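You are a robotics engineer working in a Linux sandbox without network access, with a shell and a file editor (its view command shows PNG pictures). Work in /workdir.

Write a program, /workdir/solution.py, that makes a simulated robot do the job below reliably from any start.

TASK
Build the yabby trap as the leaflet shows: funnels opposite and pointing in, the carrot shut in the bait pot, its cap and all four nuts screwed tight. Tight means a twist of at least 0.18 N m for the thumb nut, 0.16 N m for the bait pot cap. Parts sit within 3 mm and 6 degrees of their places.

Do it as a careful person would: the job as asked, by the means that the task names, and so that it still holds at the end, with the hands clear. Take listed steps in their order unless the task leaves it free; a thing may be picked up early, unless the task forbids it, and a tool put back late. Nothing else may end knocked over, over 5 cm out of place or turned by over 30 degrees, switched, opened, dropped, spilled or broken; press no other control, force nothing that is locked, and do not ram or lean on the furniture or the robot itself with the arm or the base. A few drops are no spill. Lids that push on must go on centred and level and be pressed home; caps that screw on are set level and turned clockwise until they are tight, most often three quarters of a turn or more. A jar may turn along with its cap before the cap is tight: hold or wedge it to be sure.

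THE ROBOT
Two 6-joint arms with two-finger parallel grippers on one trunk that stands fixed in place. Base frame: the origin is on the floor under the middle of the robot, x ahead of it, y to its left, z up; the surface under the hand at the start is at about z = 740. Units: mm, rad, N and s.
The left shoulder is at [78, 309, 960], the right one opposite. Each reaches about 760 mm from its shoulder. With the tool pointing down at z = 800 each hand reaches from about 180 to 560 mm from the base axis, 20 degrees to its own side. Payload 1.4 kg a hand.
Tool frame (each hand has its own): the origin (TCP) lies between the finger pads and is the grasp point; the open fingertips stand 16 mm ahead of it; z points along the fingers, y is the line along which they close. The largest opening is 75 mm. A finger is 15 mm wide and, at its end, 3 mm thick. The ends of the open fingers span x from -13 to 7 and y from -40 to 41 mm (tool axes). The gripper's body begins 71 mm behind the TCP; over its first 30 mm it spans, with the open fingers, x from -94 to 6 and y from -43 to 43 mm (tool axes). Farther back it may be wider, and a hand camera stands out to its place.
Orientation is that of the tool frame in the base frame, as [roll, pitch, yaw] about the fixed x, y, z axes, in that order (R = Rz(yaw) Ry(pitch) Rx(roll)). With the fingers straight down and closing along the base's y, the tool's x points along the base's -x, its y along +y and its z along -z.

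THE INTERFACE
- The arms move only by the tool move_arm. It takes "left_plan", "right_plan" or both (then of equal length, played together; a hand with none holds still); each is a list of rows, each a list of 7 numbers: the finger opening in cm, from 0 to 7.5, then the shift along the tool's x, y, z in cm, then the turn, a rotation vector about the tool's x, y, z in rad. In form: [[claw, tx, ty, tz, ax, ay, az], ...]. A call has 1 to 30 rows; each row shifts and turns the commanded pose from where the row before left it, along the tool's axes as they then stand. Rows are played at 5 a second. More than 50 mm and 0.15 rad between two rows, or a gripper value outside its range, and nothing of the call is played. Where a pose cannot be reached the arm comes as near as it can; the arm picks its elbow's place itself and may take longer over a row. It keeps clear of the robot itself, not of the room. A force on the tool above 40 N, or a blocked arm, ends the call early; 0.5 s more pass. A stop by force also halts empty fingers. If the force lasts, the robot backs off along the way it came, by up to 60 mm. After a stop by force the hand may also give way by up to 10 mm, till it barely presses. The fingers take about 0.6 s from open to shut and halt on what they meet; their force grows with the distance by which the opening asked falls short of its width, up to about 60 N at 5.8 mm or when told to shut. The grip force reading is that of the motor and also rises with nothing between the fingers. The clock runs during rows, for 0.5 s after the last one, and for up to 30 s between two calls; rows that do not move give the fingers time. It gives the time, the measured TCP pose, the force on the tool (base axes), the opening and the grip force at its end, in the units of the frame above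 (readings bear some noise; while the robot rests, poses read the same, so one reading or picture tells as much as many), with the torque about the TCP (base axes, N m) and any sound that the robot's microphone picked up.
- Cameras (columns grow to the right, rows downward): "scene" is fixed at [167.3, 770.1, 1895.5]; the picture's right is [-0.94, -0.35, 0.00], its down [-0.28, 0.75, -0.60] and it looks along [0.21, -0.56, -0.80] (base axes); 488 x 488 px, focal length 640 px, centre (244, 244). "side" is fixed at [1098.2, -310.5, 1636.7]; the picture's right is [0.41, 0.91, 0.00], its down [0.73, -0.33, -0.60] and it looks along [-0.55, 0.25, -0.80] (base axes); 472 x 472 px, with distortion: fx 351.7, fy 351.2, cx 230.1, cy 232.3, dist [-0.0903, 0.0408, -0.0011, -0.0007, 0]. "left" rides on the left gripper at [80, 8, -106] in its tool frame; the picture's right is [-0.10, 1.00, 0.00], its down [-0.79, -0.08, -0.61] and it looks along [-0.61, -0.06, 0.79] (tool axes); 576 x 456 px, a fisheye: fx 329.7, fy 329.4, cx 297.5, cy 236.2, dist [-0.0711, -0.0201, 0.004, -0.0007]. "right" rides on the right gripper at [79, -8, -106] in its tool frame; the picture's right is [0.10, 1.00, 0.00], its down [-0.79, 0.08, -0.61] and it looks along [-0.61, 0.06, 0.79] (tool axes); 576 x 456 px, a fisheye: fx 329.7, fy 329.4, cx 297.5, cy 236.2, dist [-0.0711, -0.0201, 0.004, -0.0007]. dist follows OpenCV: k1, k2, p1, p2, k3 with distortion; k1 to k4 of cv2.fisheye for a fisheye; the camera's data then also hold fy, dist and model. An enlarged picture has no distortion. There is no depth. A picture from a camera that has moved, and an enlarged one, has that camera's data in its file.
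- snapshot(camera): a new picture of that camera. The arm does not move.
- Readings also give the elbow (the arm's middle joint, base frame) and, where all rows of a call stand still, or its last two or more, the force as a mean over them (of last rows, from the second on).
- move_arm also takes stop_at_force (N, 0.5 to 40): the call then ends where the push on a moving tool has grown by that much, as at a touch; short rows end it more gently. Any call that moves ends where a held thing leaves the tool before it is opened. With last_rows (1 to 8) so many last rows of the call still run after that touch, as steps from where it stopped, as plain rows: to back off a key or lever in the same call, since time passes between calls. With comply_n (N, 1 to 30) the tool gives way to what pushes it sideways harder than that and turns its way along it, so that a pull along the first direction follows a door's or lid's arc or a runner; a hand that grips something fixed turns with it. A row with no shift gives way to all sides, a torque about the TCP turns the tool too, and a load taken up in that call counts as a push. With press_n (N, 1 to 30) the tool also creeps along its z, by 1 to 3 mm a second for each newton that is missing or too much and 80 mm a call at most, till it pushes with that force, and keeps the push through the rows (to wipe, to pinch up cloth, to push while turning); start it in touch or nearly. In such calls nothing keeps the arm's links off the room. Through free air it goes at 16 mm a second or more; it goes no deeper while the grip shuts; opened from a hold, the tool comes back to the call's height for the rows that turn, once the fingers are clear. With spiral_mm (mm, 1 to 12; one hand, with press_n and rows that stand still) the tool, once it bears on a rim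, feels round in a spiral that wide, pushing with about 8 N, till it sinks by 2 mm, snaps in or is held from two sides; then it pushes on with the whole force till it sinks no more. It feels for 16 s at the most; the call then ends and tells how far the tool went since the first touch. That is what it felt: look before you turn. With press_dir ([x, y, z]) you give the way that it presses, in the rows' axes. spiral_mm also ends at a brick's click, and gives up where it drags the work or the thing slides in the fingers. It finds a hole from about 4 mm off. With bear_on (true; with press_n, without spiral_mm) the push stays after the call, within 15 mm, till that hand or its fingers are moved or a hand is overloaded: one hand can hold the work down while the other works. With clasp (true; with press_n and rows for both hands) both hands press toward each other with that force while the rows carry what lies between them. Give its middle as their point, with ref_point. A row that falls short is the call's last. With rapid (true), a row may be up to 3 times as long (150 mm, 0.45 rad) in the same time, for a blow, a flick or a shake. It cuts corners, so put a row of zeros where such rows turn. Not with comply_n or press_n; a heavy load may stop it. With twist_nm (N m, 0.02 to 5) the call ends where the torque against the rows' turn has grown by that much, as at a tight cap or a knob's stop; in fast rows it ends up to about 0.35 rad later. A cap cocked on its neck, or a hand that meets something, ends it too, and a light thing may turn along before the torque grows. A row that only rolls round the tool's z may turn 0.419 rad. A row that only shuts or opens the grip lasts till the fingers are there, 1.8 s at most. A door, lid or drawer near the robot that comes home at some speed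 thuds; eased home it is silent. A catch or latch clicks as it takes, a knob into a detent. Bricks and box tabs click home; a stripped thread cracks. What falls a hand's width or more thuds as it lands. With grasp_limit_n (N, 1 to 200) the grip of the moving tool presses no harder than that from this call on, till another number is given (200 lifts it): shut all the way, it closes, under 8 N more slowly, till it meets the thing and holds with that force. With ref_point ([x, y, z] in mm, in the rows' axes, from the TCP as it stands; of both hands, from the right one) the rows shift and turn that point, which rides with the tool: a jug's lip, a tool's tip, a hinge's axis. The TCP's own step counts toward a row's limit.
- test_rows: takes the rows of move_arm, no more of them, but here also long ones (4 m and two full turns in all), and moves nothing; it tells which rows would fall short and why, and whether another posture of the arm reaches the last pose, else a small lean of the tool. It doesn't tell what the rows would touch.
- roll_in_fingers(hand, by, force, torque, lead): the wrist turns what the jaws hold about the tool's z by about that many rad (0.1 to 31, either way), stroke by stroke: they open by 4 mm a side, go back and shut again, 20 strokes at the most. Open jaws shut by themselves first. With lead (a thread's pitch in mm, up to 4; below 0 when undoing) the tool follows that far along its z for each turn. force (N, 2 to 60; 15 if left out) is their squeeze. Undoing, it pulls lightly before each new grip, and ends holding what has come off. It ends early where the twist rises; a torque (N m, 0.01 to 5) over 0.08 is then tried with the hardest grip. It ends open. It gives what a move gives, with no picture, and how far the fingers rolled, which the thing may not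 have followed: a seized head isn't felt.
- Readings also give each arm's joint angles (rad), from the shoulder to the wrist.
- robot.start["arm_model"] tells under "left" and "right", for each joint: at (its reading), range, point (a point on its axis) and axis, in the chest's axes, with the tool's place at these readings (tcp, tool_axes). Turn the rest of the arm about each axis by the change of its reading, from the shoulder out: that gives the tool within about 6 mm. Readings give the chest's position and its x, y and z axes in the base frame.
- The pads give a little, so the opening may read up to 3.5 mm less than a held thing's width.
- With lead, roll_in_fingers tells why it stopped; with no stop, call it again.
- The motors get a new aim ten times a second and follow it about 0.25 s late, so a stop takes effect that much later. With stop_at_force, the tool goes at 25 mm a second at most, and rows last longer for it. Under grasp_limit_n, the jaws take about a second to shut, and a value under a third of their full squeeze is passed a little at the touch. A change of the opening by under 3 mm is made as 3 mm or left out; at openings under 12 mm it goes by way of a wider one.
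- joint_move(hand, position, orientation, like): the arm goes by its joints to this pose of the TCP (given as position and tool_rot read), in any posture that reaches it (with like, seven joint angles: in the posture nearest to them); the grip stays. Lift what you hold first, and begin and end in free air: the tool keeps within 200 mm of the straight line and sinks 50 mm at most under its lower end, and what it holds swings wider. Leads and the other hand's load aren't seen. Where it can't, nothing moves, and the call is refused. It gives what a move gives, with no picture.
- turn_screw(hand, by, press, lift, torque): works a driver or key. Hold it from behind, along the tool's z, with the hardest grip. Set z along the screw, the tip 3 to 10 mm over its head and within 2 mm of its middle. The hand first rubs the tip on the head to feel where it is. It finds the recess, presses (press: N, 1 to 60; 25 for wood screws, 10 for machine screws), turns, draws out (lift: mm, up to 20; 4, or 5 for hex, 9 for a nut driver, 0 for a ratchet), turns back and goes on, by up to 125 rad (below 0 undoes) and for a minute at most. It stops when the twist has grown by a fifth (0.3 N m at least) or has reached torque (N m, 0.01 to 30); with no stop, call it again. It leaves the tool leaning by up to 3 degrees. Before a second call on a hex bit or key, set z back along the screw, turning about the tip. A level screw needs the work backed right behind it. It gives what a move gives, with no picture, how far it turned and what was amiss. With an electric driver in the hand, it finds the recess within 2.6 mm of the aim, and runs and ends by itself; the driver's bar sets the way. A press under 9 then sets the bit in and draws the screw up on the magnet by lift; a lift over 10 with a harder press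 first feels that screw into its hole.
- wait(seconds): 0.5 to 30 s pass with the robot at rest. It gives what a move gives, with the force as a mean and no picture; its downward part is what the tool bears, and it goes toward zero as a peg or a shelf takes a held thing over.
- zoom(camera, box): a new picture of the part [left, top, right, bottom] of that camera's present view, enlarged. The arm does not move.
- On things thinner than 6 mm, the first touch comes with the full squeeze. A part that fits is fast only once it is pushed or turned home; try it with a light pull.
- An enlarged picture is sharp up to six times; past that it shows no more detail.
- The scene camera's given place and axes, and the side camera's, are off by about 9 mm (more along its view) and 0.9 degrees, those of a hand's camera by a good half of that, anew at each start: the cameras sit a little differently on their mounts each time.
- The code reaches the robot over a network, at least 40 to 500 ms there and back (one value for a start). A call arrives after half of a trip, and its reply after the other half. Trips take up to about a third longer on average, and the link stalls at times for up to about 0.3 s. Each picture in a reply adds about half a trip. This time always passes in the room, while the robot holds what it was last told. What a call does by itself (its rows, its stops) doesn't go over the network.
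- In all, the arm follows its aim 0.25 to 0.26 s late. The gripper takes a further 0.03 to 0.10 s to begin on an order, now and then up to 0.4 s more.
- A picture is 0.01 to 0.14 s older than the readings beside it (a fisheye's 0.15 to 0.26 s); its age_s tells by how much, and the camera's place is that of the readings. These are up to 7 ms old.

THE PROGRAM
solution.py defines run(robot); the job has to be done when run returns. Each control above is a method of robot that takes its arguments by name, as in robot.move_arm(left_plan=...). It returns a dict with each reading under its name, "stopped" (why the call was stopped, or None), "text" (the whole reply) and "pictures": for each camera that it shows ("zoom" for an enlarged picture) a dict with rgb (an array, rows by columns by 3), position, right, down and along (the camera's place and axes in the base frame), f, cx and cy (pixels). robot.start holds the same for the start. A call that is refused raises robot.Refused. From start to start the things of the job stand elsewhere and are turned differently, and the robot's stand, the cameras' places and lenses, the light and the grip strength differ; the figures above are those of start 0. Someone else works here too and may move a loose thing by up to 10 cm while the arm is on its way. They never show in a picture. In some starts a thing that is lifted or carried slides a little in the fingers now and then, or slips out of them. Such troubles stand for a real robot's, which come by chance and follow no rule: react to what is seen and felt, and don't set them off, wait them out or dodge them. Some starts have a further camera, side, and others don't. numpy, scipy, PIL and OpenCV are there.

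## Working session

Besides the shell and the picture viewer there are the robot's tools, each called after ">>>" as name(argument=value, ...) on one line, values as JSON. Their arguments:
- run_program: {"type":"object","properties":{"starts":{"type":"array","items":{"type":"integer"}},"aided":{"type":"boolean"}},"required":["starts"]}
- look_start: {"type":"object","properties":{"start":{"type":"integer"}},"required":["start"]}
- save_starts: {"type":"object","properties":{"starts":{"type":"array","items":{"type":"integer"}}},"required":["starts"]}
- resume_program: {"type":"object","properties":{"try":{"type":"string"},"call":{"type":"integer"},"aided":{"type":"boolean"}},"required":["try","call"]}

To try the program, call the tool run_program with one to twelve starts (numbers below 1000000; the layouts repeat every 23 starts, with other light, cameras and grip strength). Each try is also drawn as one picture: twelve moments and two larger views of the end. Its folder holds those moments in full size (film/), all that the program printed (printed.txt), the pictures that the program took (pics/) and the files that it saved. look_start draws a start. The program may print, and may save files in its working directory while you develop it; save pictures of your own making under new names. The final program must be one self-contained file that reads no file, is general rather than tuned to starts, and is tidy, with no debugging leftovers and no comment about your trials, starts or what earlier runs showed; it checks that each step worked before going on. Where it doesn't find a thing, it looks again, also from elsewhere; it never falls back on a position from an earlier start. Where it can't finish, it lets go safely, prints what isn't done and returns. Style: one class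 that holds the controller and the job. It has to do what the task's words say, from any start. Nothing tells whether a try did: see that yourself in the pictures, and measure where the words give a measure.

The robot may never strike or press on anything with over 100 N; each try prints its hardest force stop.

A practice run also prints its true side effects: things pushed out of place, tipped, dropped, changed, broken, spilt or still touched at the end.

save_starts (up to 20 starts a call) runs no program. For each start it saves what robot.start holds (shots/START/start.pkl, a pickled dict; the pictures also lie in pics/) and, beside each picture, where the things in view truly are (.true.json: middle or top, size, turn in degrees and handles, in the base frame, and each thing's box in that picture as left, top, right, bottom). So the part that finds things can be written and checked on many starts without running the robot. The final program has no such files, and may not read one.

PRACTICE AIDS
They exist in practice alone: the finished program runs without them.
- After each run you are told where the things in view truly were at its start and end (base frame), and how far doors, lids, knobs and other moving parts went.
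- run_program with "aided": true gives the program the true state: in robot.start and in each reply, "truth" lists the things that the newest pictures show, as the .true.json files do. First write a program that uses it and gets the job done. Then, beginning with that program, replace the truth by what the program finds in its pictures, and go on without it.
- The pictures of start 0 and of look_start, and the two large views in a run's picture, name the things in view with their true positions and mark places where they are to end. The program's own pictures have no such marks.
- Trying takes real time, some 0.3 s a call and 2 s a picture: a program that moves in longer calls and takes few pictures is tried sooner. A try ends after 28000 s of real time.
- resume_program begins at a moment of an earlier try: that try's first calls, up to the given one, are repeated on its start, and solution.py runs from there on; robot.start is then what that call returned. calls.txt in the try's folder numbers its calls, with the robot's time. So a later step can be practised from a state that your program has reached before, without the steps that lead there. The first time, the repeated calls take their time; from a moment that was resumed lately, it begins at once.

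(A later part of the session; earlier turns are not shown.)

```bash
cd /workdir; cat src/b_vision.py
```

```text
# ------------------------------------------------------------------ pictures

def camera_pose(picture):
    pose = shift(*picture["position"])
    left, _, right = np.linalg.svd(np.array([picture["right"], picture["down"], picture["along"]]).T)
    pose[:3, :3] = left @ right
    return pose


def project(picture, points):
    """Pixels (column, row) of points given in the camera's axes."""
    aside = length(points[..., :2]) + 1e-9
    angle = np.arctan2(aside, points[..., 2])
    terms = picture.get("dist")
    if picture.get("model") == "fisheye":
        angle = np.minimum(angle, 1.5)
        radius = angle * np.polyval([*terms[::-1], 1], angle ** 2)
    else:
        radius = np.tan(np.minimum(angle, 1.45))
        if terms is not None:
            square = np.minimum(radius ** 2, 1.2)
            radius = radius * (1 + terms[0] * square + terms[1] * square ** 2)
    focal = [picture["f"], picture.get("fy", picture["f"])]
    return points[..., :2] * (radius / aside)[..., None] * focal + [picture["cx"] - 0.5, picture["cy"] - 0.5]


def in_picture(picture, points, border=3):
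    rows, columns = picture["rgb"].shape[:2]
    pixels = project(picture, points)
    inside = (pixels > border).all(-1) & (pixels < [columns - 1 - border, rows - 1 - border]).all(-1)
    return inside & (points[..., 2] > 0.48 * length(points))


def ramp(values, low, high):
    return np.clip((values - low) / (high - low), 0, 1)


def likeness(rgb, colour):
    """From 0 to 1, how much each pixel is green, orange or brass."""
    red, green, blue = np.moveaxis(rgb.astype(np.float32) + 6, -1, 0)
    if colour == "green":
        return ramp((green - red) / (green + red), -0.04, 0.22)
    if colour == "orange":
        return ramp((red - green) / (red + green), 0.08, 0.32)
    return ramp((green - blue) / (green + blue), 0.14, 0.42)


def features(picture, colour):
    """The channels in which a part's edges are sought."""
    cache = picture.setdefault("features", {})
    if colour not in cache:
        rgb = picture["rgb"].astype(np.float32)
        if colour:
            cache[colour] = (likeness(rgb, colour) * 100)[..., None]
        else:
            red, green, blue = np.moveaxis(rgb, -1, 0)
            cache[colour] = np.dstack([rgb.mean(2), red - blue, green - (red + blue) / 2])
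    return cache[colour]


def edge_points(picture, model, pose, scenery, spacing=7.0):
    """Points on the edges of a part (own axes) that show at this pose (camera axes).

    Returned with the edges' directions and a direction that leads out of the part.
    """
    eye = inverse(pose)[:3, 3]
    start, end, first, second, crease = np.moveaxis(model.edges, 1, 0)
    sight = eye - (start + end) / 2
    lit_first, lit_second = (first * sight).sum(1) > 0, (second * sight).sum(1) > 0
    shown = (lit_first != lit_second) | (lit_first & (crease[:, 0] > 0))
    start, end, outward = start[shown], end[shown], (first + second)[shown]
    span = length(np.diff(project(picture, carry(pose, np.stack([start, end], 1))), axis=1))[:, 0]
    total = np.r_[0, np.cumsum(np.minimum(span, 2500) / min(spacing, span.sum() / 14 + 0.1))]
    marks = np.arange(0.5, total[-1], 1.0)
    edge = np.searchsorted(total, marks) - 1
    part = (marks - total[edge]) / np.diff(total)[edge]
    along = (end - start)[edge]
    points = start[edge] + along * part[:, None]
    keep = in_picture(picture, carry(pose, points), 5)
    solids = scenery.solids + [(pose @ solid, half) for solid, half in model.solids]
    keep[keep] = ~hidden(carry(pose, points[keep]), solids, scenery.balls)
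    return points[keep], (along / length(along)[:, None])[keep], outward[edge][keep]


def edge_pixels(picture, pose, edges):
    """For edge points: pixels, outward normals, rates by a twist of the part, and pixels per mm."""
    points, along, outward = edges
    pixels = project(picture, carry(pose, points))
    by_point = np.stack([project(picture, carry(pose, points + step)) - pixels for step in np.eye(3) * 0.01], -1) * 100
    tangent = np.einsum("nij,nj->ni", by_point, along)
    normals = tangent[:, ::-1] * [1, -1] / (length(tangent)[:, None] + 1e-9)
    normals *= np.where(np.einsum("ni,nij,nj->n", normals, by_point, outward) < 0, -1, 1)[:, None]
    rates = np.concatenate([np.cross(points[:, None], by_point), by_point], -1)
    return pixels, normals, rates, length(np.einsum("ni,nij->nj", normals, by_point))


def edge_strength(change):
    """From the change of the channels along an outward normal (last axis)."""
    return np.maximum(-change[..., 0], 0) if change.shape[-1] == 1 else length(change)


def nearest_edges(channels, pixels, normals, reach):
    """How far along its normal each point has a likely edge, and that edge's clearness."""
    steps = np.arange(-reach - 2, reach + 3)
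    grid = (pixels[:, None, None] + steps[:, None, None] * normals[:, None, None]
            + np.arange(-2, 3)[:, None] * (normals[:, ::-1] * [1, -1])[:, None, None]).astype(np.float32)
    grid = grid.reshape(len(pixels), -1, 2)
    values = cv2.remap(channels, grid[..., 0], grid[..., 1], cv2.INTER_LINEAR, borderMode=cv2.BORDER_REPLICATE)
    values = values.reshape(len(pixels), len(steps), 5, -1).mean(2)
    strength = edge_strength(values[:, 2:] - values[:, :-2]) / 2
    before, middle, after = strength[:, :-2], strength[:, 1:-1], strength[:, 2:]
    merit = ((middle >= before) & (middle > after) & (middle > 2.5)) * np.minimum(middle, 25) ** 0.7
    merit = merit * np.exp(-2 * (steps[2:-2] / reach) ** 2)
    best = np.arange(len(pixels)), merit.argmax(1)
    bend = np.minimum(before[best] - 2 * middle[best] + after[best], -1e-6)
    offset = best[1] - reach + np.clip((before[best] - after[best]) / bend / 2, -0.5, 0.5)
    return offset, (merit[best] > 0) * np.minimum(middle[best] / 10, 1)


def likely_twists(channels, pixels, normals, rates, spread, count):
    """Searches the spread of a part's pose; gives the best twists and the search's grain in pixels."""
    root = np.linalg.cholesky(spread)
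    across = np.einsum("ni,nij->nj", normals, rates) @ root
    sizes = np.linalg.svd(across, compute_uv=False) / math.sqrt(len(pixels))
    grain = 1.5
    while np.prod(np.maximum(1, 3 * sizes / grain)) > 5000:
        grain *= 1.2
    if sizes[0] < 1.0:
        return [np.zeros(6)], grain
    small = cv2.GaussianBlur(channels, (0, 0), max(0.3 * grain, 0.7))
    small = cv2.resize(small, None, fx=1.4 / grain, fy=1.4 / grain, interpolation=cv2.INTER_AREA)
    small = small.reshape(small.shape[:2] + (-1,))
    down, right = np.gradient(small, axis=(0, 1))
    angles = np.arange(16) * PI / 8
    maps = []
    for angle in angles:
        facing = edge_strength(right * math.cos(angle) + down * math.sin(angle))
        sideways = length(down * math.cos(angle) - right * math.sin(angle))
        clear = np.maximum(facing - sideways, 0)
        maps.append(np.pad(cv2.GaussianBlur(clear / (clear + 8), (0, 0), 0.8), 1))
    maps = np.array(maps)
    chosen = np.arange(len(pixels))[::len(pixels) // 120 + 1]
    bins = np.round(np.arctan2(normals[chosen, 1], normals[chosen, 0]) * 8 / PI).astype(int) % 16
    moves = (rates[chosen] @ root * 1.4 / grain).reshape(-1, 6).T.astype(np.float32)
    origin = ((pixels[chosen] + 0.5) * 1.4 / grain + 1).astype(np.float32)

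    def merit(draws):
        cells = (origin + (draws.astype(np.float32) @ moves).reshape(len(draws), -1, 2)).astype(np.int32)
        found = maps[bins, cells[..., 1].clip(0, maps.shape[1] - 1), cells[..., 0].clip(0, maps.shape[2] - 1)]
        return found.mean(1) * np.exp(-0.008 * (draws ** 2).sum(1))

    axes = np.linalg.svd(across, full_matrices=False)[2]
    random = np.random.default_rng(0)
    widths = 1.4 * (sizes > 0.3 * grain)
    draws = random.normal(size=(int(np.prod(np.maximum(1, 3 * sizes / grain)) * 4) + 200, 6)) * widths @ axes
    scores, best = merit(draws), []
    while len(best) < count and scores.max() > 0.6 * (best[0][1] if best else 0):
        top = draws[scores.argmax()]
        near = top + random.normal(size=(150, 6)) * np.minimum(widths, 0.5 * grain / (sizes + 1e-9)) @ axes
        near = np.vstack([top, near])
        best.append((near[merit(near).argmax()], scores.max()))
        scores[length((draws - top) @ axes.T * sizes) < 2.5 * grain] = -1
    return [root @ draw for draw, _ in best], grain


def refine(picture, model, expected, spread, pose, scenery, grain):
    """Draws a pose onto the picture's edges; the part may look a little stouter or leaner than its model."""
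    channels, prior = features(picture, model.colour), np.linalg.inv(spread)
    reaches = [int(reach) for reach in grain * 2.5 * 0.62 ** np.arange(8) if reach > 4] + [4, 3, 3]
    stout = 0.0
    for round_, reach in enumerate(reaches):
        if round_ in (0, len(reaches) - 3):
            edges = edge_points(picture, model, pose, scenery)
            if len(edges[0]) < 8:
                return None
        pixels, normals, rates, scale = edge_pixels(picture, pose, edges)
        swell = np.hypot(0.55 if model.colour else 0.25, 0.18 * scale)
        offset, clearness = nearest_edges(channels, pixels + normals * (swell * stout)[:, None], normals, reach)
        across = np.einsum("ni,nij->nj", normals, rates)
        noise = np.hypot(max(0.18 * reach, 0.5), 0.12 * scale)
        away, miss, offset = twist(inverse(expected) @ pose), offset / noise, offset + swell * stout
        for soft in (3.0, 1.5, 1.5):
            weight = clearness / noise ** 2 / (1 + (miss / soft) ** 2) ** 2 * min(1, (60 / len(miss)) ** 0.5)
            share = weight * swell / (weight @ swell ** 2 + 1)
            weighted = weight[:, None] * (across - np.outer(swell, share @ across))
            information, pull = weighted.T @ across, weighted.T @ offset
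            step = np.linalg.solve(information + prior, pull - prior @ away)
            stout = share @ (offset - across @ step)
            miss = (offset - across @ step - swell * stout) / noise
        seen = pose @ motion(np.linalg.solve(information + prior * 1e-3, pull + prior @ step * 1e-3))
        pose = pose @ motion(step)
    agrees = clearness * np.exp(-miss ** 2 / 4)
    away = twist(inverse(expected) @ pose)
    return SimpleNamespace(pose=pose, seen=seen, information=information, match=agrees.mean(), points=len(agrees),
                           surprise=math.sqrt(away @ prior @ away + stout ** 2), pixels=pixels, agrees=agrees, stout=stout)


def fit_edges(picture, model, expected, spread, scenery):
    """The pose (camera axes) near the expected one at which a part's edges best match the picture."""
    edges = edge_points(picture, model, expected, scenery)
    if len(edges[0]) < 8:
        return None
    pixels, normals, rates, _ = edge_pixels(picture, expected, edges)
    twists, grain = likely_twists(features(picture, model.colour), pixels, normals, rates, spread, 4)
    fits = [refine(picture, model, expected, spread, expected @ motion(guess), scenery, grain) for guess in twists]
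    return max(filter(None, fits), default=None,
               key=lambda fit: fit.match * min(1, fit.points / len(pixels)) ** 0.5 - 0.006 * fit.surprise ** 2)


# ------------------------------------------------------------------ first sight of things

CELL = 3.0
CELLS = np.moveaxis(np.mgrid[-150:1000:CELL, -850:850:CELL, 0:1][..., 0], 0, -1).astype(np.float32)


def mark(colour, height, width, least, yaws=(0,), doubt=4.0):
    """What shows a part in a top view, the least match that proves it, the yaws to try and the doubt in mm."""
    step = yaws[1] - yaws[0] if len(yaws) > 1 else 2e-4
    return SimpleNamespace(colour=colour, height=height, width=width, least=least, yaws=yaws, doubt=doubt,
                           sigmas=[1e-4, 1e-4, step / 2, 300, 300, 0.05])


MARKS = {"base": mark("orange", 28, 43, 0.55, np.arange(-2.5, 3) * PI / 12, 6),
         "rack": mark("green", 62, 230, 0.4, np.arange(-2, 3) * 0.2, 18),
         "rim": mark("brass", GRIP_HEIGHT, 26, 0.55, np.arange(-1, 2) * 0.2, 7),
         "cap": mark("orange", 12, 52, 0.65), "carrot": mark("orange", 24, 29, 0.65), "nut": mark("brass", 7, 26, 0.6),
         "post": mark(None, POST_HEIGHT, 22, 0.68, np.arange(3) * PI / 6)}


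def disc(diameter):
    return cv2.getStructuringElement(cv2.MORPH_ELLIPSE, (int(diameter / CELL) // 2 * 2 + 1,) * 2)


def sample(picture, channels, points):
    """The values of a picture's channels at points (camera axes)."""
    pixels = project(picture, points).astype(np.float32)
    return cv2.remap(np.ascontiguousarray(channels), pixels[..., 0], pixels[..., 1], cv2.INTER_LINEAR)


def top_view(picture, eye, height):
    """A picture laid out on a level plane over the table, and which of the CELLS it shows."""
    points = carry(inverse(eye) @ shift(z=TABLE + height), CELLS)
    return sample(picture, picture["rgb"], points), in_picture(picture, points)


def post_tops(picture, eye):
    """Pale spots that have an upright shaft under them, the likeliest first."""
    rgb, seen = top_view(picture, eye, POST_HEIGHT)
    red, _, blue = np.moveaxis(rgb.astype(np.float32) + 6, -1, 0)
    pale = cv2.morphologyEx(cv2.GaussianBlur((blue - red) / (blue + red), (0, 0), 1.2), cv2.MORPH_TOPHAT, disc(39))
    bright = cv2.GaussianBlur(blue, (0, 0), 1.5)
    pale = cv2.GaussianBlur(pale, (0, 0), 1.5) * ramp(bright / cv2.blur(blue, (15, 15)), 0.8, 1.05)
    pale *= ramp(bright, 50, 90) * cv2.erode(seen.astype(np.uint8), disc(15))
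    peaks = (pale == cv2.dilate(pale, disc(24))) & (pale > 0.008)
    if not peaks.any():
        return []
    tops = CELLS[peaks] + [0, 0, TABLE + POST_HEIGHT]
    across = np.cross(tops - eye[:3, 3], [0, 0, 1])
    rows = tops[:, None] + (across / length(across)[:, None])[:, None] * np.arange(-18, 19, 1.5)[:, None]
    shafts = np.hstack([rows - [0, 0, down] for down in range(20, 105, 6)])
    shade = sample(picture, picture["rgb"].mean(2).astype(np.float32), carry(inverse(eye), shafts))
    stripes = np.diff(np.log(shade + 10).reshape(len(tops), -1, rows.shape[1]))
    usual = np.median(stripes, 1)
    merit = np.minimum(pale[peaks], 0.06) ** 0.5 * usual.std(1) / (np.abs(stripes - usual[:, None]).mean((1, 2)) + 0.03)
    return [(*tops[k, :2], 0.0) for k in np.argsort(-merit) if merit[k] > 0.18]


def guesses(picture, eye, kind):
    """Places and yaws at which a picture suggests a part, the likeliest first."""
    if kind == "post":
        return post_tops(picture, eye)
    sign, found = MARKS[kind], []
    rgb, seen = top_view(picture, eye, sign.height)
    orange = seen & (likeness(rgb, "orange") > 0.6)
    mask = seen & (likeness(rgb, sign.colour) > 0.5) & (orange == (sign.colour == "orange"))
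    mask = cv2.morphologyEx(mask.astype(np.uint8), cv2.MORPH_OPEN, np.ones((2, 2)), anchor=(0, 0))
    mask = cv2.morphologyEx(mask, cv2.MORPH_CLOSE, disc(sign.width / 3.5))
    for contour in cv2.findContours(mask, cv2.RETR_EXTERNAL, cv2.CHAIN_APPROX_NONE)[0]:
        rim = CELLS[contour[:, 0, 1], contour[:, 0, 0], :2]
        middle, sides, angle = cv2.minAreaRect(rim)
        misfit = abs(min(sides) + CELL - sign.width) / sign.width
        if misfit > 0.35:
            continue
        yaw = 0.0
        if kind == "rim":
            yaw, misfit = math.radians(angle + 90 * (sides[1] > sides[0])), abs(max(sides) - 56)
        elif kind == "rack":
            funnels = orange & (cv2.fillConvexPoly(np.zeros_like(mask), cv2.convexHull(contour), 1) > 0)
            if not funnels.any():
                continue
            x, y = CELLS[funnels].mean(0)[:2] - middle
            yaw = math.atan2(-x, y)
        found.append((misfit, (*middle, yaw)))
    return [guess for _, guess in sorted(found)]


def hull_of(cells):
    hull = cv2.convexHull(cv2.findNonZero(cells.astype(np.uint8)))
    return cv2.fillConvexPoly(np.zeros(cells.shape, np.uint8), hull, 1) > 0


def cell_of(points):
    """The index of the cells under points."""
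    index = np.round((points[..., :2] - CELLS[0, 0, :2]) / CELL).astype(int).clip(0, np.array(CELLS.shape[:2]) - 1)
    return index[..., 0], index[..., 1]


def bare_table(picture, eye, inside):
    """The cells in which a picture shows the same plain surface as inside a patch of the table."""
    rgb, seen = top_view(picture, eye, 0)
    if (seen & inside).sum() < 2000:
        return np.zeros(seen.shape, bool)
    logs = np.log(rgb.astype(np.float32) + 6)
    tint = cv2.blur(logs[..., :2] - logs[..., 1:], (3, 3))
    step = cv2.morphologyEx(cv2.medianBlur(logs[..., 1], 3), cv2.MORPH_GRADIENT, disc(15))
    plain = (length(tint - np.median(tint[seen & inside], 0)) < 0.06) & (step < np.median(step[seen & inside]) + 0.07)
    labels = cv2.connectedComponents(cv2.morphologyEx((plain & seen).astype(np.uint8), cv2.MORPH_OPEN, disc(24)))[1]
    return np.isin(labels, labels[inside]) & (labels > 0)


def table_depth(views, things):
    """For each cell, how far it lies inside the table's working area; from (picture, eye) pairs and the things' places.

    The area ends at the table's edge; behind the things, where the leaflet stands, only what shows bare counts.
    """
    inside = np.zeros(CELLS.shape[:2], bool)
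    inside[cell_of(things)] = True
    inside = hull_of(inside)
    bare = np.sum([bare_table(*view, inside) for view in views], 0) >= 2
    near = np.min([length(CELLS[..., :2] - [60, 300 * side]) for side in SIDE.values()], 0) < 430
    table = (hull_of(inside | bare) & (hull_of(inside | near) | bare)).astype(np.uint8)
    return (cv2.distanceTransform(table, cv2.DIST_L2, 5) - cv2.distanceTransform(1 - table, cv2.DIST_L2, 5)) * CELL
```

```bash
cd /workdir; cat src/c_core.py
```

```text
# ------------------------------------------------------------------ the job

class Setback(Exception):
    """A step did not work."""


class Body:
    """A part, a camera or a piece of the robot: its pose from its parent and its states in the filter."""

    def __init__(self, kind, parent, local, index):
        self.kind, self.parent, self.local, self.index = kind, parent, local, index
        self.shape = SHAPES.get(kind)
        self.known = self.done = False
        self.seat = self.home = None


class TrapBuilder:
    """The controller of the two arms, what it believes about the room, and the job."""

    def __init__(self, robot):
        self.robot = robot
        self.reply = robot.start
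        self.random = np.random.default_rng(1)
        self.covariance = np.zeros((0, 0))
        self.bodies, self.arms, self.cameras = [], {}, {}
        self.lenses = pictures = robot.start["pictures"]
        trunk = self.add("frame", None, shift(60, 0, 960), [0.02, 0.025, 1e-4, 2, 2, 2])
        for hand, side in SIDE.items():
            joints = self.read_joints(hand)
            arm = SimpleNamespace(joints=joints, aim=joints.copy(), in_step=False, claw=75.0, gap=75.0, load=None,
                                  hold=None, way=np.zeros(6), sag=np.zeros(6), errors=JOINT_ERRORS.copy(),
                                  index=self.extend(JOINT_SPREADS.ravel()),
                                  mount=inverse(links(hand, joints)[6]) @ camera_pose(pictures[hand]))
            arm.root = self.add("frame", trunk, shift(0, 300 * side), [0.006, 0.006, 1e-4, 2.5, 2.5, 2])
            arm.tool = self.add("fingers", hand, np.eye(4), [0.002] * 3 + [1.0, 1.0, 1.5])
            self.arms[hand] = arm
            self.cameras[hand] = self.add("camera", arm.tool, arm.mount, [0.007] * 3 + [3.2, 3.2, 5.6])
        for name in set(pictures) - set(SIDE):
            self.cameras[name] = self.add("camera", None, camera_pose(pictures[name]), [0.012] * 3 + [7, 7, 14])
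        self.parts = [self.add(kind, None, np.eye(4), np.ones(6)) for kind, count in KIT.items() for _ in range(count)]
        self.base, self.rack = self.parts[:2]
        self.views, self.table_depth = [], None

    # -------------------------------------------------------------- what is believed

    def extend(self, sigmas):
        """Adds states to the filter and gives their indices."""
        size = len(self.covariance)
        self.covariance = np.pad(self.covariance, (0, len(sigmas)))
        self.covariance[size:, size:] = np.diag(np.square(sigmas))
        return slice(size, size + len(sigmas))

    def add(self, kind, parent, local, sigmas):
        """A new body; its parent is another body, a hand's name or, for the room, None."""
        self.bodies.append(Body(kind, parent, local, self.extend(sigmas)))
        return self.bodies[-1]

    def rebase(self, body, parent, local, sigmas, about=np.eye(4)):
        """Believes a body anew; the sigmas hold in the axes given as a pose in the body."""
        body.parent, body.local = parent, local
        self.covariance[body.index, :] = self.covariance[:, body.index] = 0
        self.loosen(body, sigmas, about)

    def loosen(self, body, sigmas, about=np.eye(4)):
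        root = adjoint(about) * sigmas
        self.covariance[body.index, body.index] += root @ root.T

    def error_terms(self, hand, joints, way):
        """What each row of JOINT_ERRORS is multiplied by (last two axes)."""
        torque = own_weight(hand, links(hand, joints))
        return np.stack(np.broadcast_arrays(1.0, 1.0, torque, way, np.tanh(torque / 0.05)), -2)

    def joint_errors(self, hand, joints, way):
        """True minus read joint angles."""
        return (self.error_terms(hand, joints, way) * self.arms[hand].errors).sum(-2)

    def true_joints(self, hand):
        arm = self.arms[hand]
        return arm.joints + self.joint_errors(hand, arm.joints, arm.way)

    def stand(self, hand):
        """Takes poses from an arm's own reckoning into the room."""
        return self.pose(self.arms[hand].root) @ shift(-60, -300 * SIDE[hand], -960)

    def pose(self, body):
        if body is None:
            return np.eye(4)
        if isinstance(body, str):
            return self.stand(body) @ links(body, self.true_joints(body))[6]
        return self.pose(body.parent) @ body.local

    def tool(self, hand):
        return self.pose(self.arms[hand].tool)

    def rates(self, body):
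        """The twist of a body (room's axes) for a change of each state."""
        if body is None:
            return np.zeros((6, len(self.covariance)))
        if isinstance(body, str):
            arm = self.arms[body]
            rates = self.rates(arm.root)
            twists = adjoint(self.stand(body)) @ joint_twists(body, links(body, self.true_joints(body)))
            rates[:, arm.index] = np.hstack([twists * term for term in self.error_terms(body, arm.joints, arm.way)])
            return rates
        rates = self.rates(body.parent)
        rates[:, body.index] += adjoint(self.pose(body))
        return rates

    def relation(self, observer, body):
        """A body's pose from an observer, and its twist (own axes) for a change of each state."""
        pose = self.pose(body)
        return inverse(self.pose(observer)) @ pose, adjoint(inverse(pose)) @ (self.rates(body) - self.rates(observer))

    def correct(self, change):
        for arm in self.arms.values():
            arm.errors = arm.errors + change[arm.index].reshape(-1, 6)
        for body in self.bodies:
            body.local = body.local @ motion(change[body.index])

    def learn(self, observer, body, seen, information):
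        """An iterated Kalman update by a measured pose of a body from an observer."""
        floor = np.diag([0.0015 ** 2] * 3 + [0.12 ** 2] * 3)
        information = np.linalg.solve(np.eye(6) + information @ floor, information)
        total = np.zeros(len(self.covariance))
        for _ in range(3):
            pose, rates = self.relation(observer, body)
            shared = self.covariance @ rates.T
            gain = shared @ np.linalg.solve(np.eye(6) + information @ rates @ shared, information)
            change = gain @ (twist(inverse(pose) @ seen) + rates @ total) - total
            self.correct(change)
            total += change
        self.covariance -= gain @ shared.T
        self.covariance = (self.covariance + self.covariance.T) / 2

    def solids(self, leave_out=()):
        """The solids of the robot's shelf and of all parts whose places are known."""
        solids = list(TRUNK)
        for part in self.parts:
            if part.known and part not in leave_out:
                pose = self.pose(part)
                solids += [(pose @ solid, half) for solid, half in part.shape.solids]
        return solids

    def balls(self, hand, joints, tool_balls):
        return carry_balls(self.stand(hand), arm_balls(hand, joints, tool_balls))

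    # -------------------------------------------------------------- seeing

    def picture(self, camera, box=None):
        if box is None:
            picture = self.robot.snapshot(camera=camera)["pictures"][camera]
        else:
            picture = self.robot.zoom(camera=camera, box=[float(edge) for edge in box])["pictures"]["zoom"]
        if camera in SIDE:
            self.note_joints(camera, solve(camera, camera_pose(picture) @ inverse(self.arms[camera].mount))[0])
        return dict(picture, camera=camera)

    def close_up(self, camera, points, border=10.0):
        """A picture that is enlarged to points in the room, with a border in mm."""
        lens = self.lenses[camera]
        points = carry(inverse(self.pose(self.cameras[camera])), points)
        size = np.array(lens["rgb"].shape[1::-1])
        pixels = project(lens, points).clip(0, size)
        scale = lens["f"] / length(points).min()
        side = max(np.ptp(pixels, axis=0).max() + 2 * border * scale, size[0] * scale / 5, size[0] / 6)
        if side > 0.8 * size.min():
            return self.picture(camera)
        corner = ((pixels.min(0) + pixels.max(0) - side) / 2).clip(0, size - side)
        return self.picture(camera, np.r_[corner, corner + side])

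    def scenery(self, camera, body, eye):
        """What may hide a body from a camera at a pose, in that camera's axes."""
        to_camera = inverse(eye)
        if body.kind == "fingers":
            return SimpleNamespace(solids=[], balls=np.zeros((0, 4)))
        balls = []
        for hand, arm in self.arms.items():
            in_tool = hand_balls(hand, arm.gap)
            if hand == camera:
                balls.append(carry_balls(inverse(self.cameras[hand].local), in_tool[:-len(CAMERA)]) + [0, 0, 0, 0.5])
            else:
                in_room = self.balls(hand, self.true_joints(hand), carry_balls(arm.tool.local, in_tool))
                balls.append(carry_balls(to_camera, in_room) + [0, 0, 0, 2])
        return SimpleNamespace(solids=[(to_camera @ pose, half) for pose, half in self.solids([body])],
                               balls=np.vstack(balls))

    def insight(self, hand, tool, body):
        """How much a picture that a hand takes at a pose would tell about a body."""
        eye = tool @ self.cameras[hand].local
        pose = inverse(eye) @ self.pose(body)
        edges = edge_points(self.lenses[hand], body.shape, pose, self.scenery(hand, body, eye), 12.0)
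        _, normals, rates, _ = edge_pixels(self.lenses[hand], pose, edges)
        across = np.einsum("ni,nij->nj", normals, rates) * [0.01, 0.01, 0.01, 1, 1, 1]
        return np.linalg.slogdet(np.eye(6) + across.T @ across)[1]

    def match(self, picture, body):
        """Fits a body to a picture, near where it is believed to be."""
        camera = self.cameras[picture["camera"]]
        expected, rates = self.relation(camera, body)
        spread = rates @ self.covariance @ rates.T + np.diag([1e-4 ** 2] * 3 + [0.02 ** 2] * 3)
        return fit_edges(picture, body.shape, expected, spread, self.scenery(picture["camera"], body, self.pose(camera)))

    def measure(self, picture, body, least=0.45):
        """Fits a body to a picture and, where it matches, learns from that."""
        fit = self.match(picture, body)
        if fit is None or fit.match < least or fit.surprise > 6:
            return False
        self.learn(self.cameras[picture["camera"]], body, fit.seen, fit.information)
        return True

    def track(self, picture, body, sigmas, about=np.eye(4)):
        """Measures a body that may have shifted by some sigmas or, failing that, by several times as much."""
        for factor, least in ((1, 0.5), (4, 0.5), (12, 0.55)):
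            before = self.covariance.copy()
            self.loosen(body, np.multiply(sigmas, factor), about)
            if self.measure(picture, body, least):
                return True
            self.covariance = before
        return False

    def outline(self, body):
        return carry(self.pose(body), body.shape.edges[:, :2].reshape(-1, 3))

    # -------------------------------------------------------------- moving

    def read_joints(self, hand):
        roll, pitch, yaw = self.reply[hand + "_tool_rot"]
        read = shift(*self.reply[hand + "_position"]) @ spin(2, yaw) @ spin(1, pitch) @ spin(0, roll)
        return solve(hand, read)[0]

    def note_joints(self, hand, joints):
        """Takes a new reading; the farther the joints have turned, the less is known of their play."""
        arm = self.arms[hand]
        travel = np.maximum(np.abs(joints - arm.joints) - 0.001, 0)
        arm.way = np.clip(arm.way + np.sign(joints - arm.joints) * travel / 0.002, -1, 1)
        kept = np.exp(-travel.sum() / 2 - np.minimum(travel, 0.01) * 20)
        play = np.arange(arm.index.start + 6, arm.index.start + 12)
        arm.errors[1] *= kept
        self.covariance[play, :] *= kept[:, None]
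        self.covariance[:, play] *= kept
        self.covariance[play, play] += (1 - kept ** 2) * PLAY ** 2
        arm.joints = joints

    def call(self, control, **arguments):
        self.reply = getattr(self.robot, control)(**arguments)
        for hand, arm in self.arms.items():
            self.note_joints(hand, self.read_joints(hand))
            arm.gap = self.reply[hand + "_finger_gap"]
        return self.reply["stopped"]

    def check_load(self, hand, stopped):
        arm = self.arms[hand]
        if arm.load is not None and (arm.gap < 0.4 * arm.hold.width or "left the tool" in (stopped or "")):
            part, arm.load = arm.load, None
            raise self.lose(part, "slipped out of the fingers")

    def lose(self, part, how):
        """Forgets where a part is, save as a hint for the search; gives the setback to raise."""
        if part.parent is self.rack or self.holder(part):
            self.loosen(part, [0.015, 0.002, 0.006, 2, 2, 0.7])
        else:
            self.rebase(part, None, on_table(*self.pose(part)[:2, 3]), np.ones(6))
            part.known, part.seat = False, None
        return Setback(f"the {part.kind} {how}")

    def play(self, hand, aims, **options):
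        """Commands a series of joint angles, one a row; gives the reason if it was stopped."""
        arm = self.arms[hand]
        aims = np.clip(aims, LOWEST - [0, 0, 0.1, 0, 0, 0], HIGHEST)
        fine = [arm.aim]
        for aim in aims:
            step = twist(inverse(links(hand, fine[-1])[6]) @ links(hand, aim)[6])
            count = int(max(length(step[:3]) / 0.13, length(step[3:]) / 44) / (3 if options.get("rapid") else 1)) + 1
            fine += list(np.linspace(fine[-1], aim, count + 1)[1:])
        poses = links(hand, fine)[6]
        steps = [twist(step) for step in inverse(poses[:-1]) @ poses[1:]]
        rows = [[float(value) for value in (arm.claw / 10, *step[3:] / 10, *step[:3])] for step in steps]
        for first in range(0, len(rows), 30):
            stopped = self.call("move_arm", **{hand + "_plan": rows[first:first + 30]}, **options)
            arm.aim = fine[min(first + 30, len(rows))]
            if stopped:
                arm.aim, arm.in_step = arm.joints.copy(), False
            self.check_load(hand, stopped)
            if stopped:
                return stopped
        return None

    def get_in_step(self, hand):
        """In free air, gives the arm its aim as a whole pose, so that both sides agree on it again."""
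        arm = self.arms[hand]
        if not arm.in_step:
            aim = links(hand, arm.aim)[6]
            angles = [math.atan2(aim[2, 1], aim[2, 2]), -math.asin(aim[2, 0]), heading(aim)]
            try:
                arm.in_step = not self.call("joint_move", hand=hand, position=aim[:3, 3].tolist(), orientation=angles)
            except self.robot.Refused:
                arm.in_step = False

    def giving(self, hand, joints, force, point):
        """How far the joints give way when a point of the tool presses with a force."""
        frames = links(hand, joints)
        rates = point_rates(joint_twists(hand, frames), carry(frames[6], [point])[..., 0, :])
        return (np.asarray(force, float)[..., None] * rates).sum(-2) / STIFFNESS

    def holding(self, hand, joints):
        """How far the aim has to lie ahead of joints that stand still with their load."""
        arm = self.arms[hand]
        if arm.load is None:
            return arm.sag
        centre = carry(arm.load.local, [arm.load.shape.balls[:, :3].mean(0)])[0]
        return arm.sag + self.giving(hand, joints, (0, 0, arm.load.shape.weight), centre)

    def follow(self, hand, path, rest=1, free=True, push=0.0, **options):
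        """Follows true joint angles, commanding ahead by the joints' friction, the load and a push."""
        arm, path = self.arms[hand], np.array(path)
        ways, way, turned = [], np.zeros(6), self.true_joints(hand)
        for joints in path:
            moving = np.abs(joints - turned) > 0.002
            way, turned = np.where(moving, np.sign(joints - turned), way), np.where(moving, joints, turned)
            ways.append(way)
        ways = np.array(ways)
        path = path - self.joint_errors(hand, path, np.where(ways == 0, arm.way, ways))
        aims = path + ways * FRICTION_LAG + self.holding(hand, path) + push
        last_turn = np.array([np.r_[0, np.flatnonzero(column != column[-1])][-1] for column in ways.T])
        far = np.abs(path[-1] - np.vstack([arm.joints, path[1:]])[last_turn, range(6)]) > 0.02
        stopped = self.play(hand, np.vstack([aims] + [aims[-1]] * rest), **options)
        if not stopped:
            arm.way = np.where(far, way, arm.way)
            if free:
                arm.sag = arm.sag + 0.3 * far * np.clip(path[-1] - arm.joints, -0.03, 0.03)
        return stopped

    def reach(self, hand, tool):
        """True joint angles for tool pose(s), and their distance from the limits."""
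        return solve(hand, inverse(self.stand(hand)) @ tool @ inverse(self.arms[hand].tool.local))

    def slide(self, hand, goal, step=12.0, **options):
        """Moves the tool on a straight line."""
        start = self.tool(hand)
        way = twist(inverse(start) @ goal)
        steps = int(max(length(way[3:]) / step, length(way[:3]) * 200 / step)) + 1
        return self.follow(hand, self.reach(hand, between(start, goal, steps))[0], **options)

    def grip(self, hand, claw, rows=2, **options):
        self.arms[hand].claw = claw
        return self.play(hand, [self.arms[hand].aim] * rows, **options)

    def room_check(self, hand, leave_out=(), gap=None, grasping=False):
        """A function that gives the room round the arm and its load for joint angles.

        For grasping, the other arm will be out of the way and the table may come near.
        """
        arm, other = self.arms[hand], OTHER[hand]
        gap = arm.gap if gap is None else gap
        load = np.zeros((0, 4))
        if arm.load is not None:
            load = carry_balls(arm.load.local, arm.load.shape.balls)
        fine = carry_balls(arm.tool.local, np.vstack([hand_balls(hand, gap), load]))
        rough = np.vstack([rough_hand_balls(hand, gap), load[::4]])
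        solids = self.solids([*leave_out, arm.load]) + [LAYER] * any(not part.known for part in self.parts)
        neighbour = self.balls(other, self.true_joints(other), rough_hand_balls(other, self.arms[other].gap))

        def room(joints):
            own = self.balls(hand, joints, fine)
            height = (own[..., 2] - own[..., 3]).min(-1) - TABLE
            if grasping:
                return np.minimum(room_between(solids, own), 8 * height)
            return np.min([room_between(solids, own), height, room_to_balls(neighbour, self.balls(hand, joints, rough))], 0)
        return room

    def route(self, hand, goal):
        """Corners of a free way in joint space (a lazily checked road map), or None."""
        room, ends = self.room_check(hand), np.array([self.true_joints(hand), goal])
        at_ends = room(ends)

        def free(start, end, wanted):
            points = np.linspace(start, end, int(length((end - start) * LEVERS) / 16) + 3)
            needed = (at_ends - 1 + 0.12 * length((points[:, None] - ends) * LEVERS)).min(1)
            return (room(points) >= np.minimum(needed, wanted)).all()

        for wanted in (28, 20, 12):
            if free(*ends, wanted):
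                return ends
            nodes = ends[0] + (ends[1] - ends[0]) * self.random.uniform(-0.2, 1.2, (90, 1)).clip(0, 1)
            lifted = shift(z=self.random.uniform(30, 190, 60)) @ links(hand, nodes[:60])[6]
            nodes[:60] = solve(hand, lifted)[0]
            scatter = self.random.normal([0, -0.2, 0, 0, 0, 0], [0.2, 0.25, 0.3, 0.35, 0.25, 0.3], (90, 6))
            nodes = (nodes + scatter * np.linspace(0, 1.1, 90)[:, None] ** 2).clip(LOWEST + 0.1, HIGHEST - 0.05)
            nodes = np.vstack([ends, nodes[room(nodes) > wanted]])
            cost, checked = length((nodes[:, None] - nodes) * LEVERS) ** 1.2 + 100, set()
            for _ in range(200):
                before, way = dijkstra(cost, indices=1, return_predecessors=True)[1], [0]
                while way[-1] > 1 or len(way) == 1:
                    way.append(before[way[-1]])
                if way[-1] < 0:
                    break
                for edge in set(zip(way, way[1:])) - checked:
                    if not free(*nodes[list(edge)], wanted):
                        cost[edge] = cost[edge[::-1]] = 0
                        break
                    checked.add(edge)
                else:
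                    return nodes[way]
        return None

    def travel(self, hand, goal):
        """Moves the tool to a pose by a free way; tells whether there is one."""
        self.get_in_step(hand)
        joints, margin = self.reach(hand, goal)
        corners = self.route(hand, joints) if margin > 0 else None
        if corners is None:
            return False
        path = []
        for start, end in zip(corners, corners[1:]):
            tools = links(hand, np.linspace(start, end, 8))[6]
            way = np.sum([length(twist(step).reshape(2, 3)) for step in inverse(tools[:-1]) @ tools[1:]], 0)
            parts = np.linspace(0, 1, int(max(way[0] / 0.1, way[1] / 30)) + 4)[1:]
            path += list(start + (end - start) * (parts - 0.11 * np.sin(2 * PI * parts))[:, None])
        if self.follow(hand, path) or length((self.tool(hand) - goal)[:3, 3]) > 35:
            raise Setback(f"the {hand} arm was stopped on its way")
        return True

    def viewpoints(self, hand, target, distances):
        """Free tool poses, drawn at random, from which a hand's camera has a point in the clear part of its picture."""
        lows, highs = np.transpose([distances, (0.1, 1.35), (-2.6, 2.6), (-0.7, 0.7), (-0.4, 0.4), (0.15, 0.5)])
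        distance, slope, bearing, roll, aside, ahead = self.random.uniform(lows, highs, (12000, 6)).T
        eyes = shift(*target) @ spin(2, bearing) @ spin(1, slope) @ shift(-distance) @ spin(0, roll) @ spin(2, aside)
        tools = eyes @ spin(1, ahead - PI / 2) @ DOWN @ shift(*-self.arms[hand].mount[:3, 3])
        joints, margin = self.reach(hand, tools)
        good = np.flatnonzero((margin > 0.1) & (np.abs(joints[:, 4] - PI / 2) < 0.8) & (out_from(hand, tools) < 480))[:400]
        good = good[self.room_check(hand, gap=75)(joints[good]) > 20]
        return tools[good], joints[good]
```

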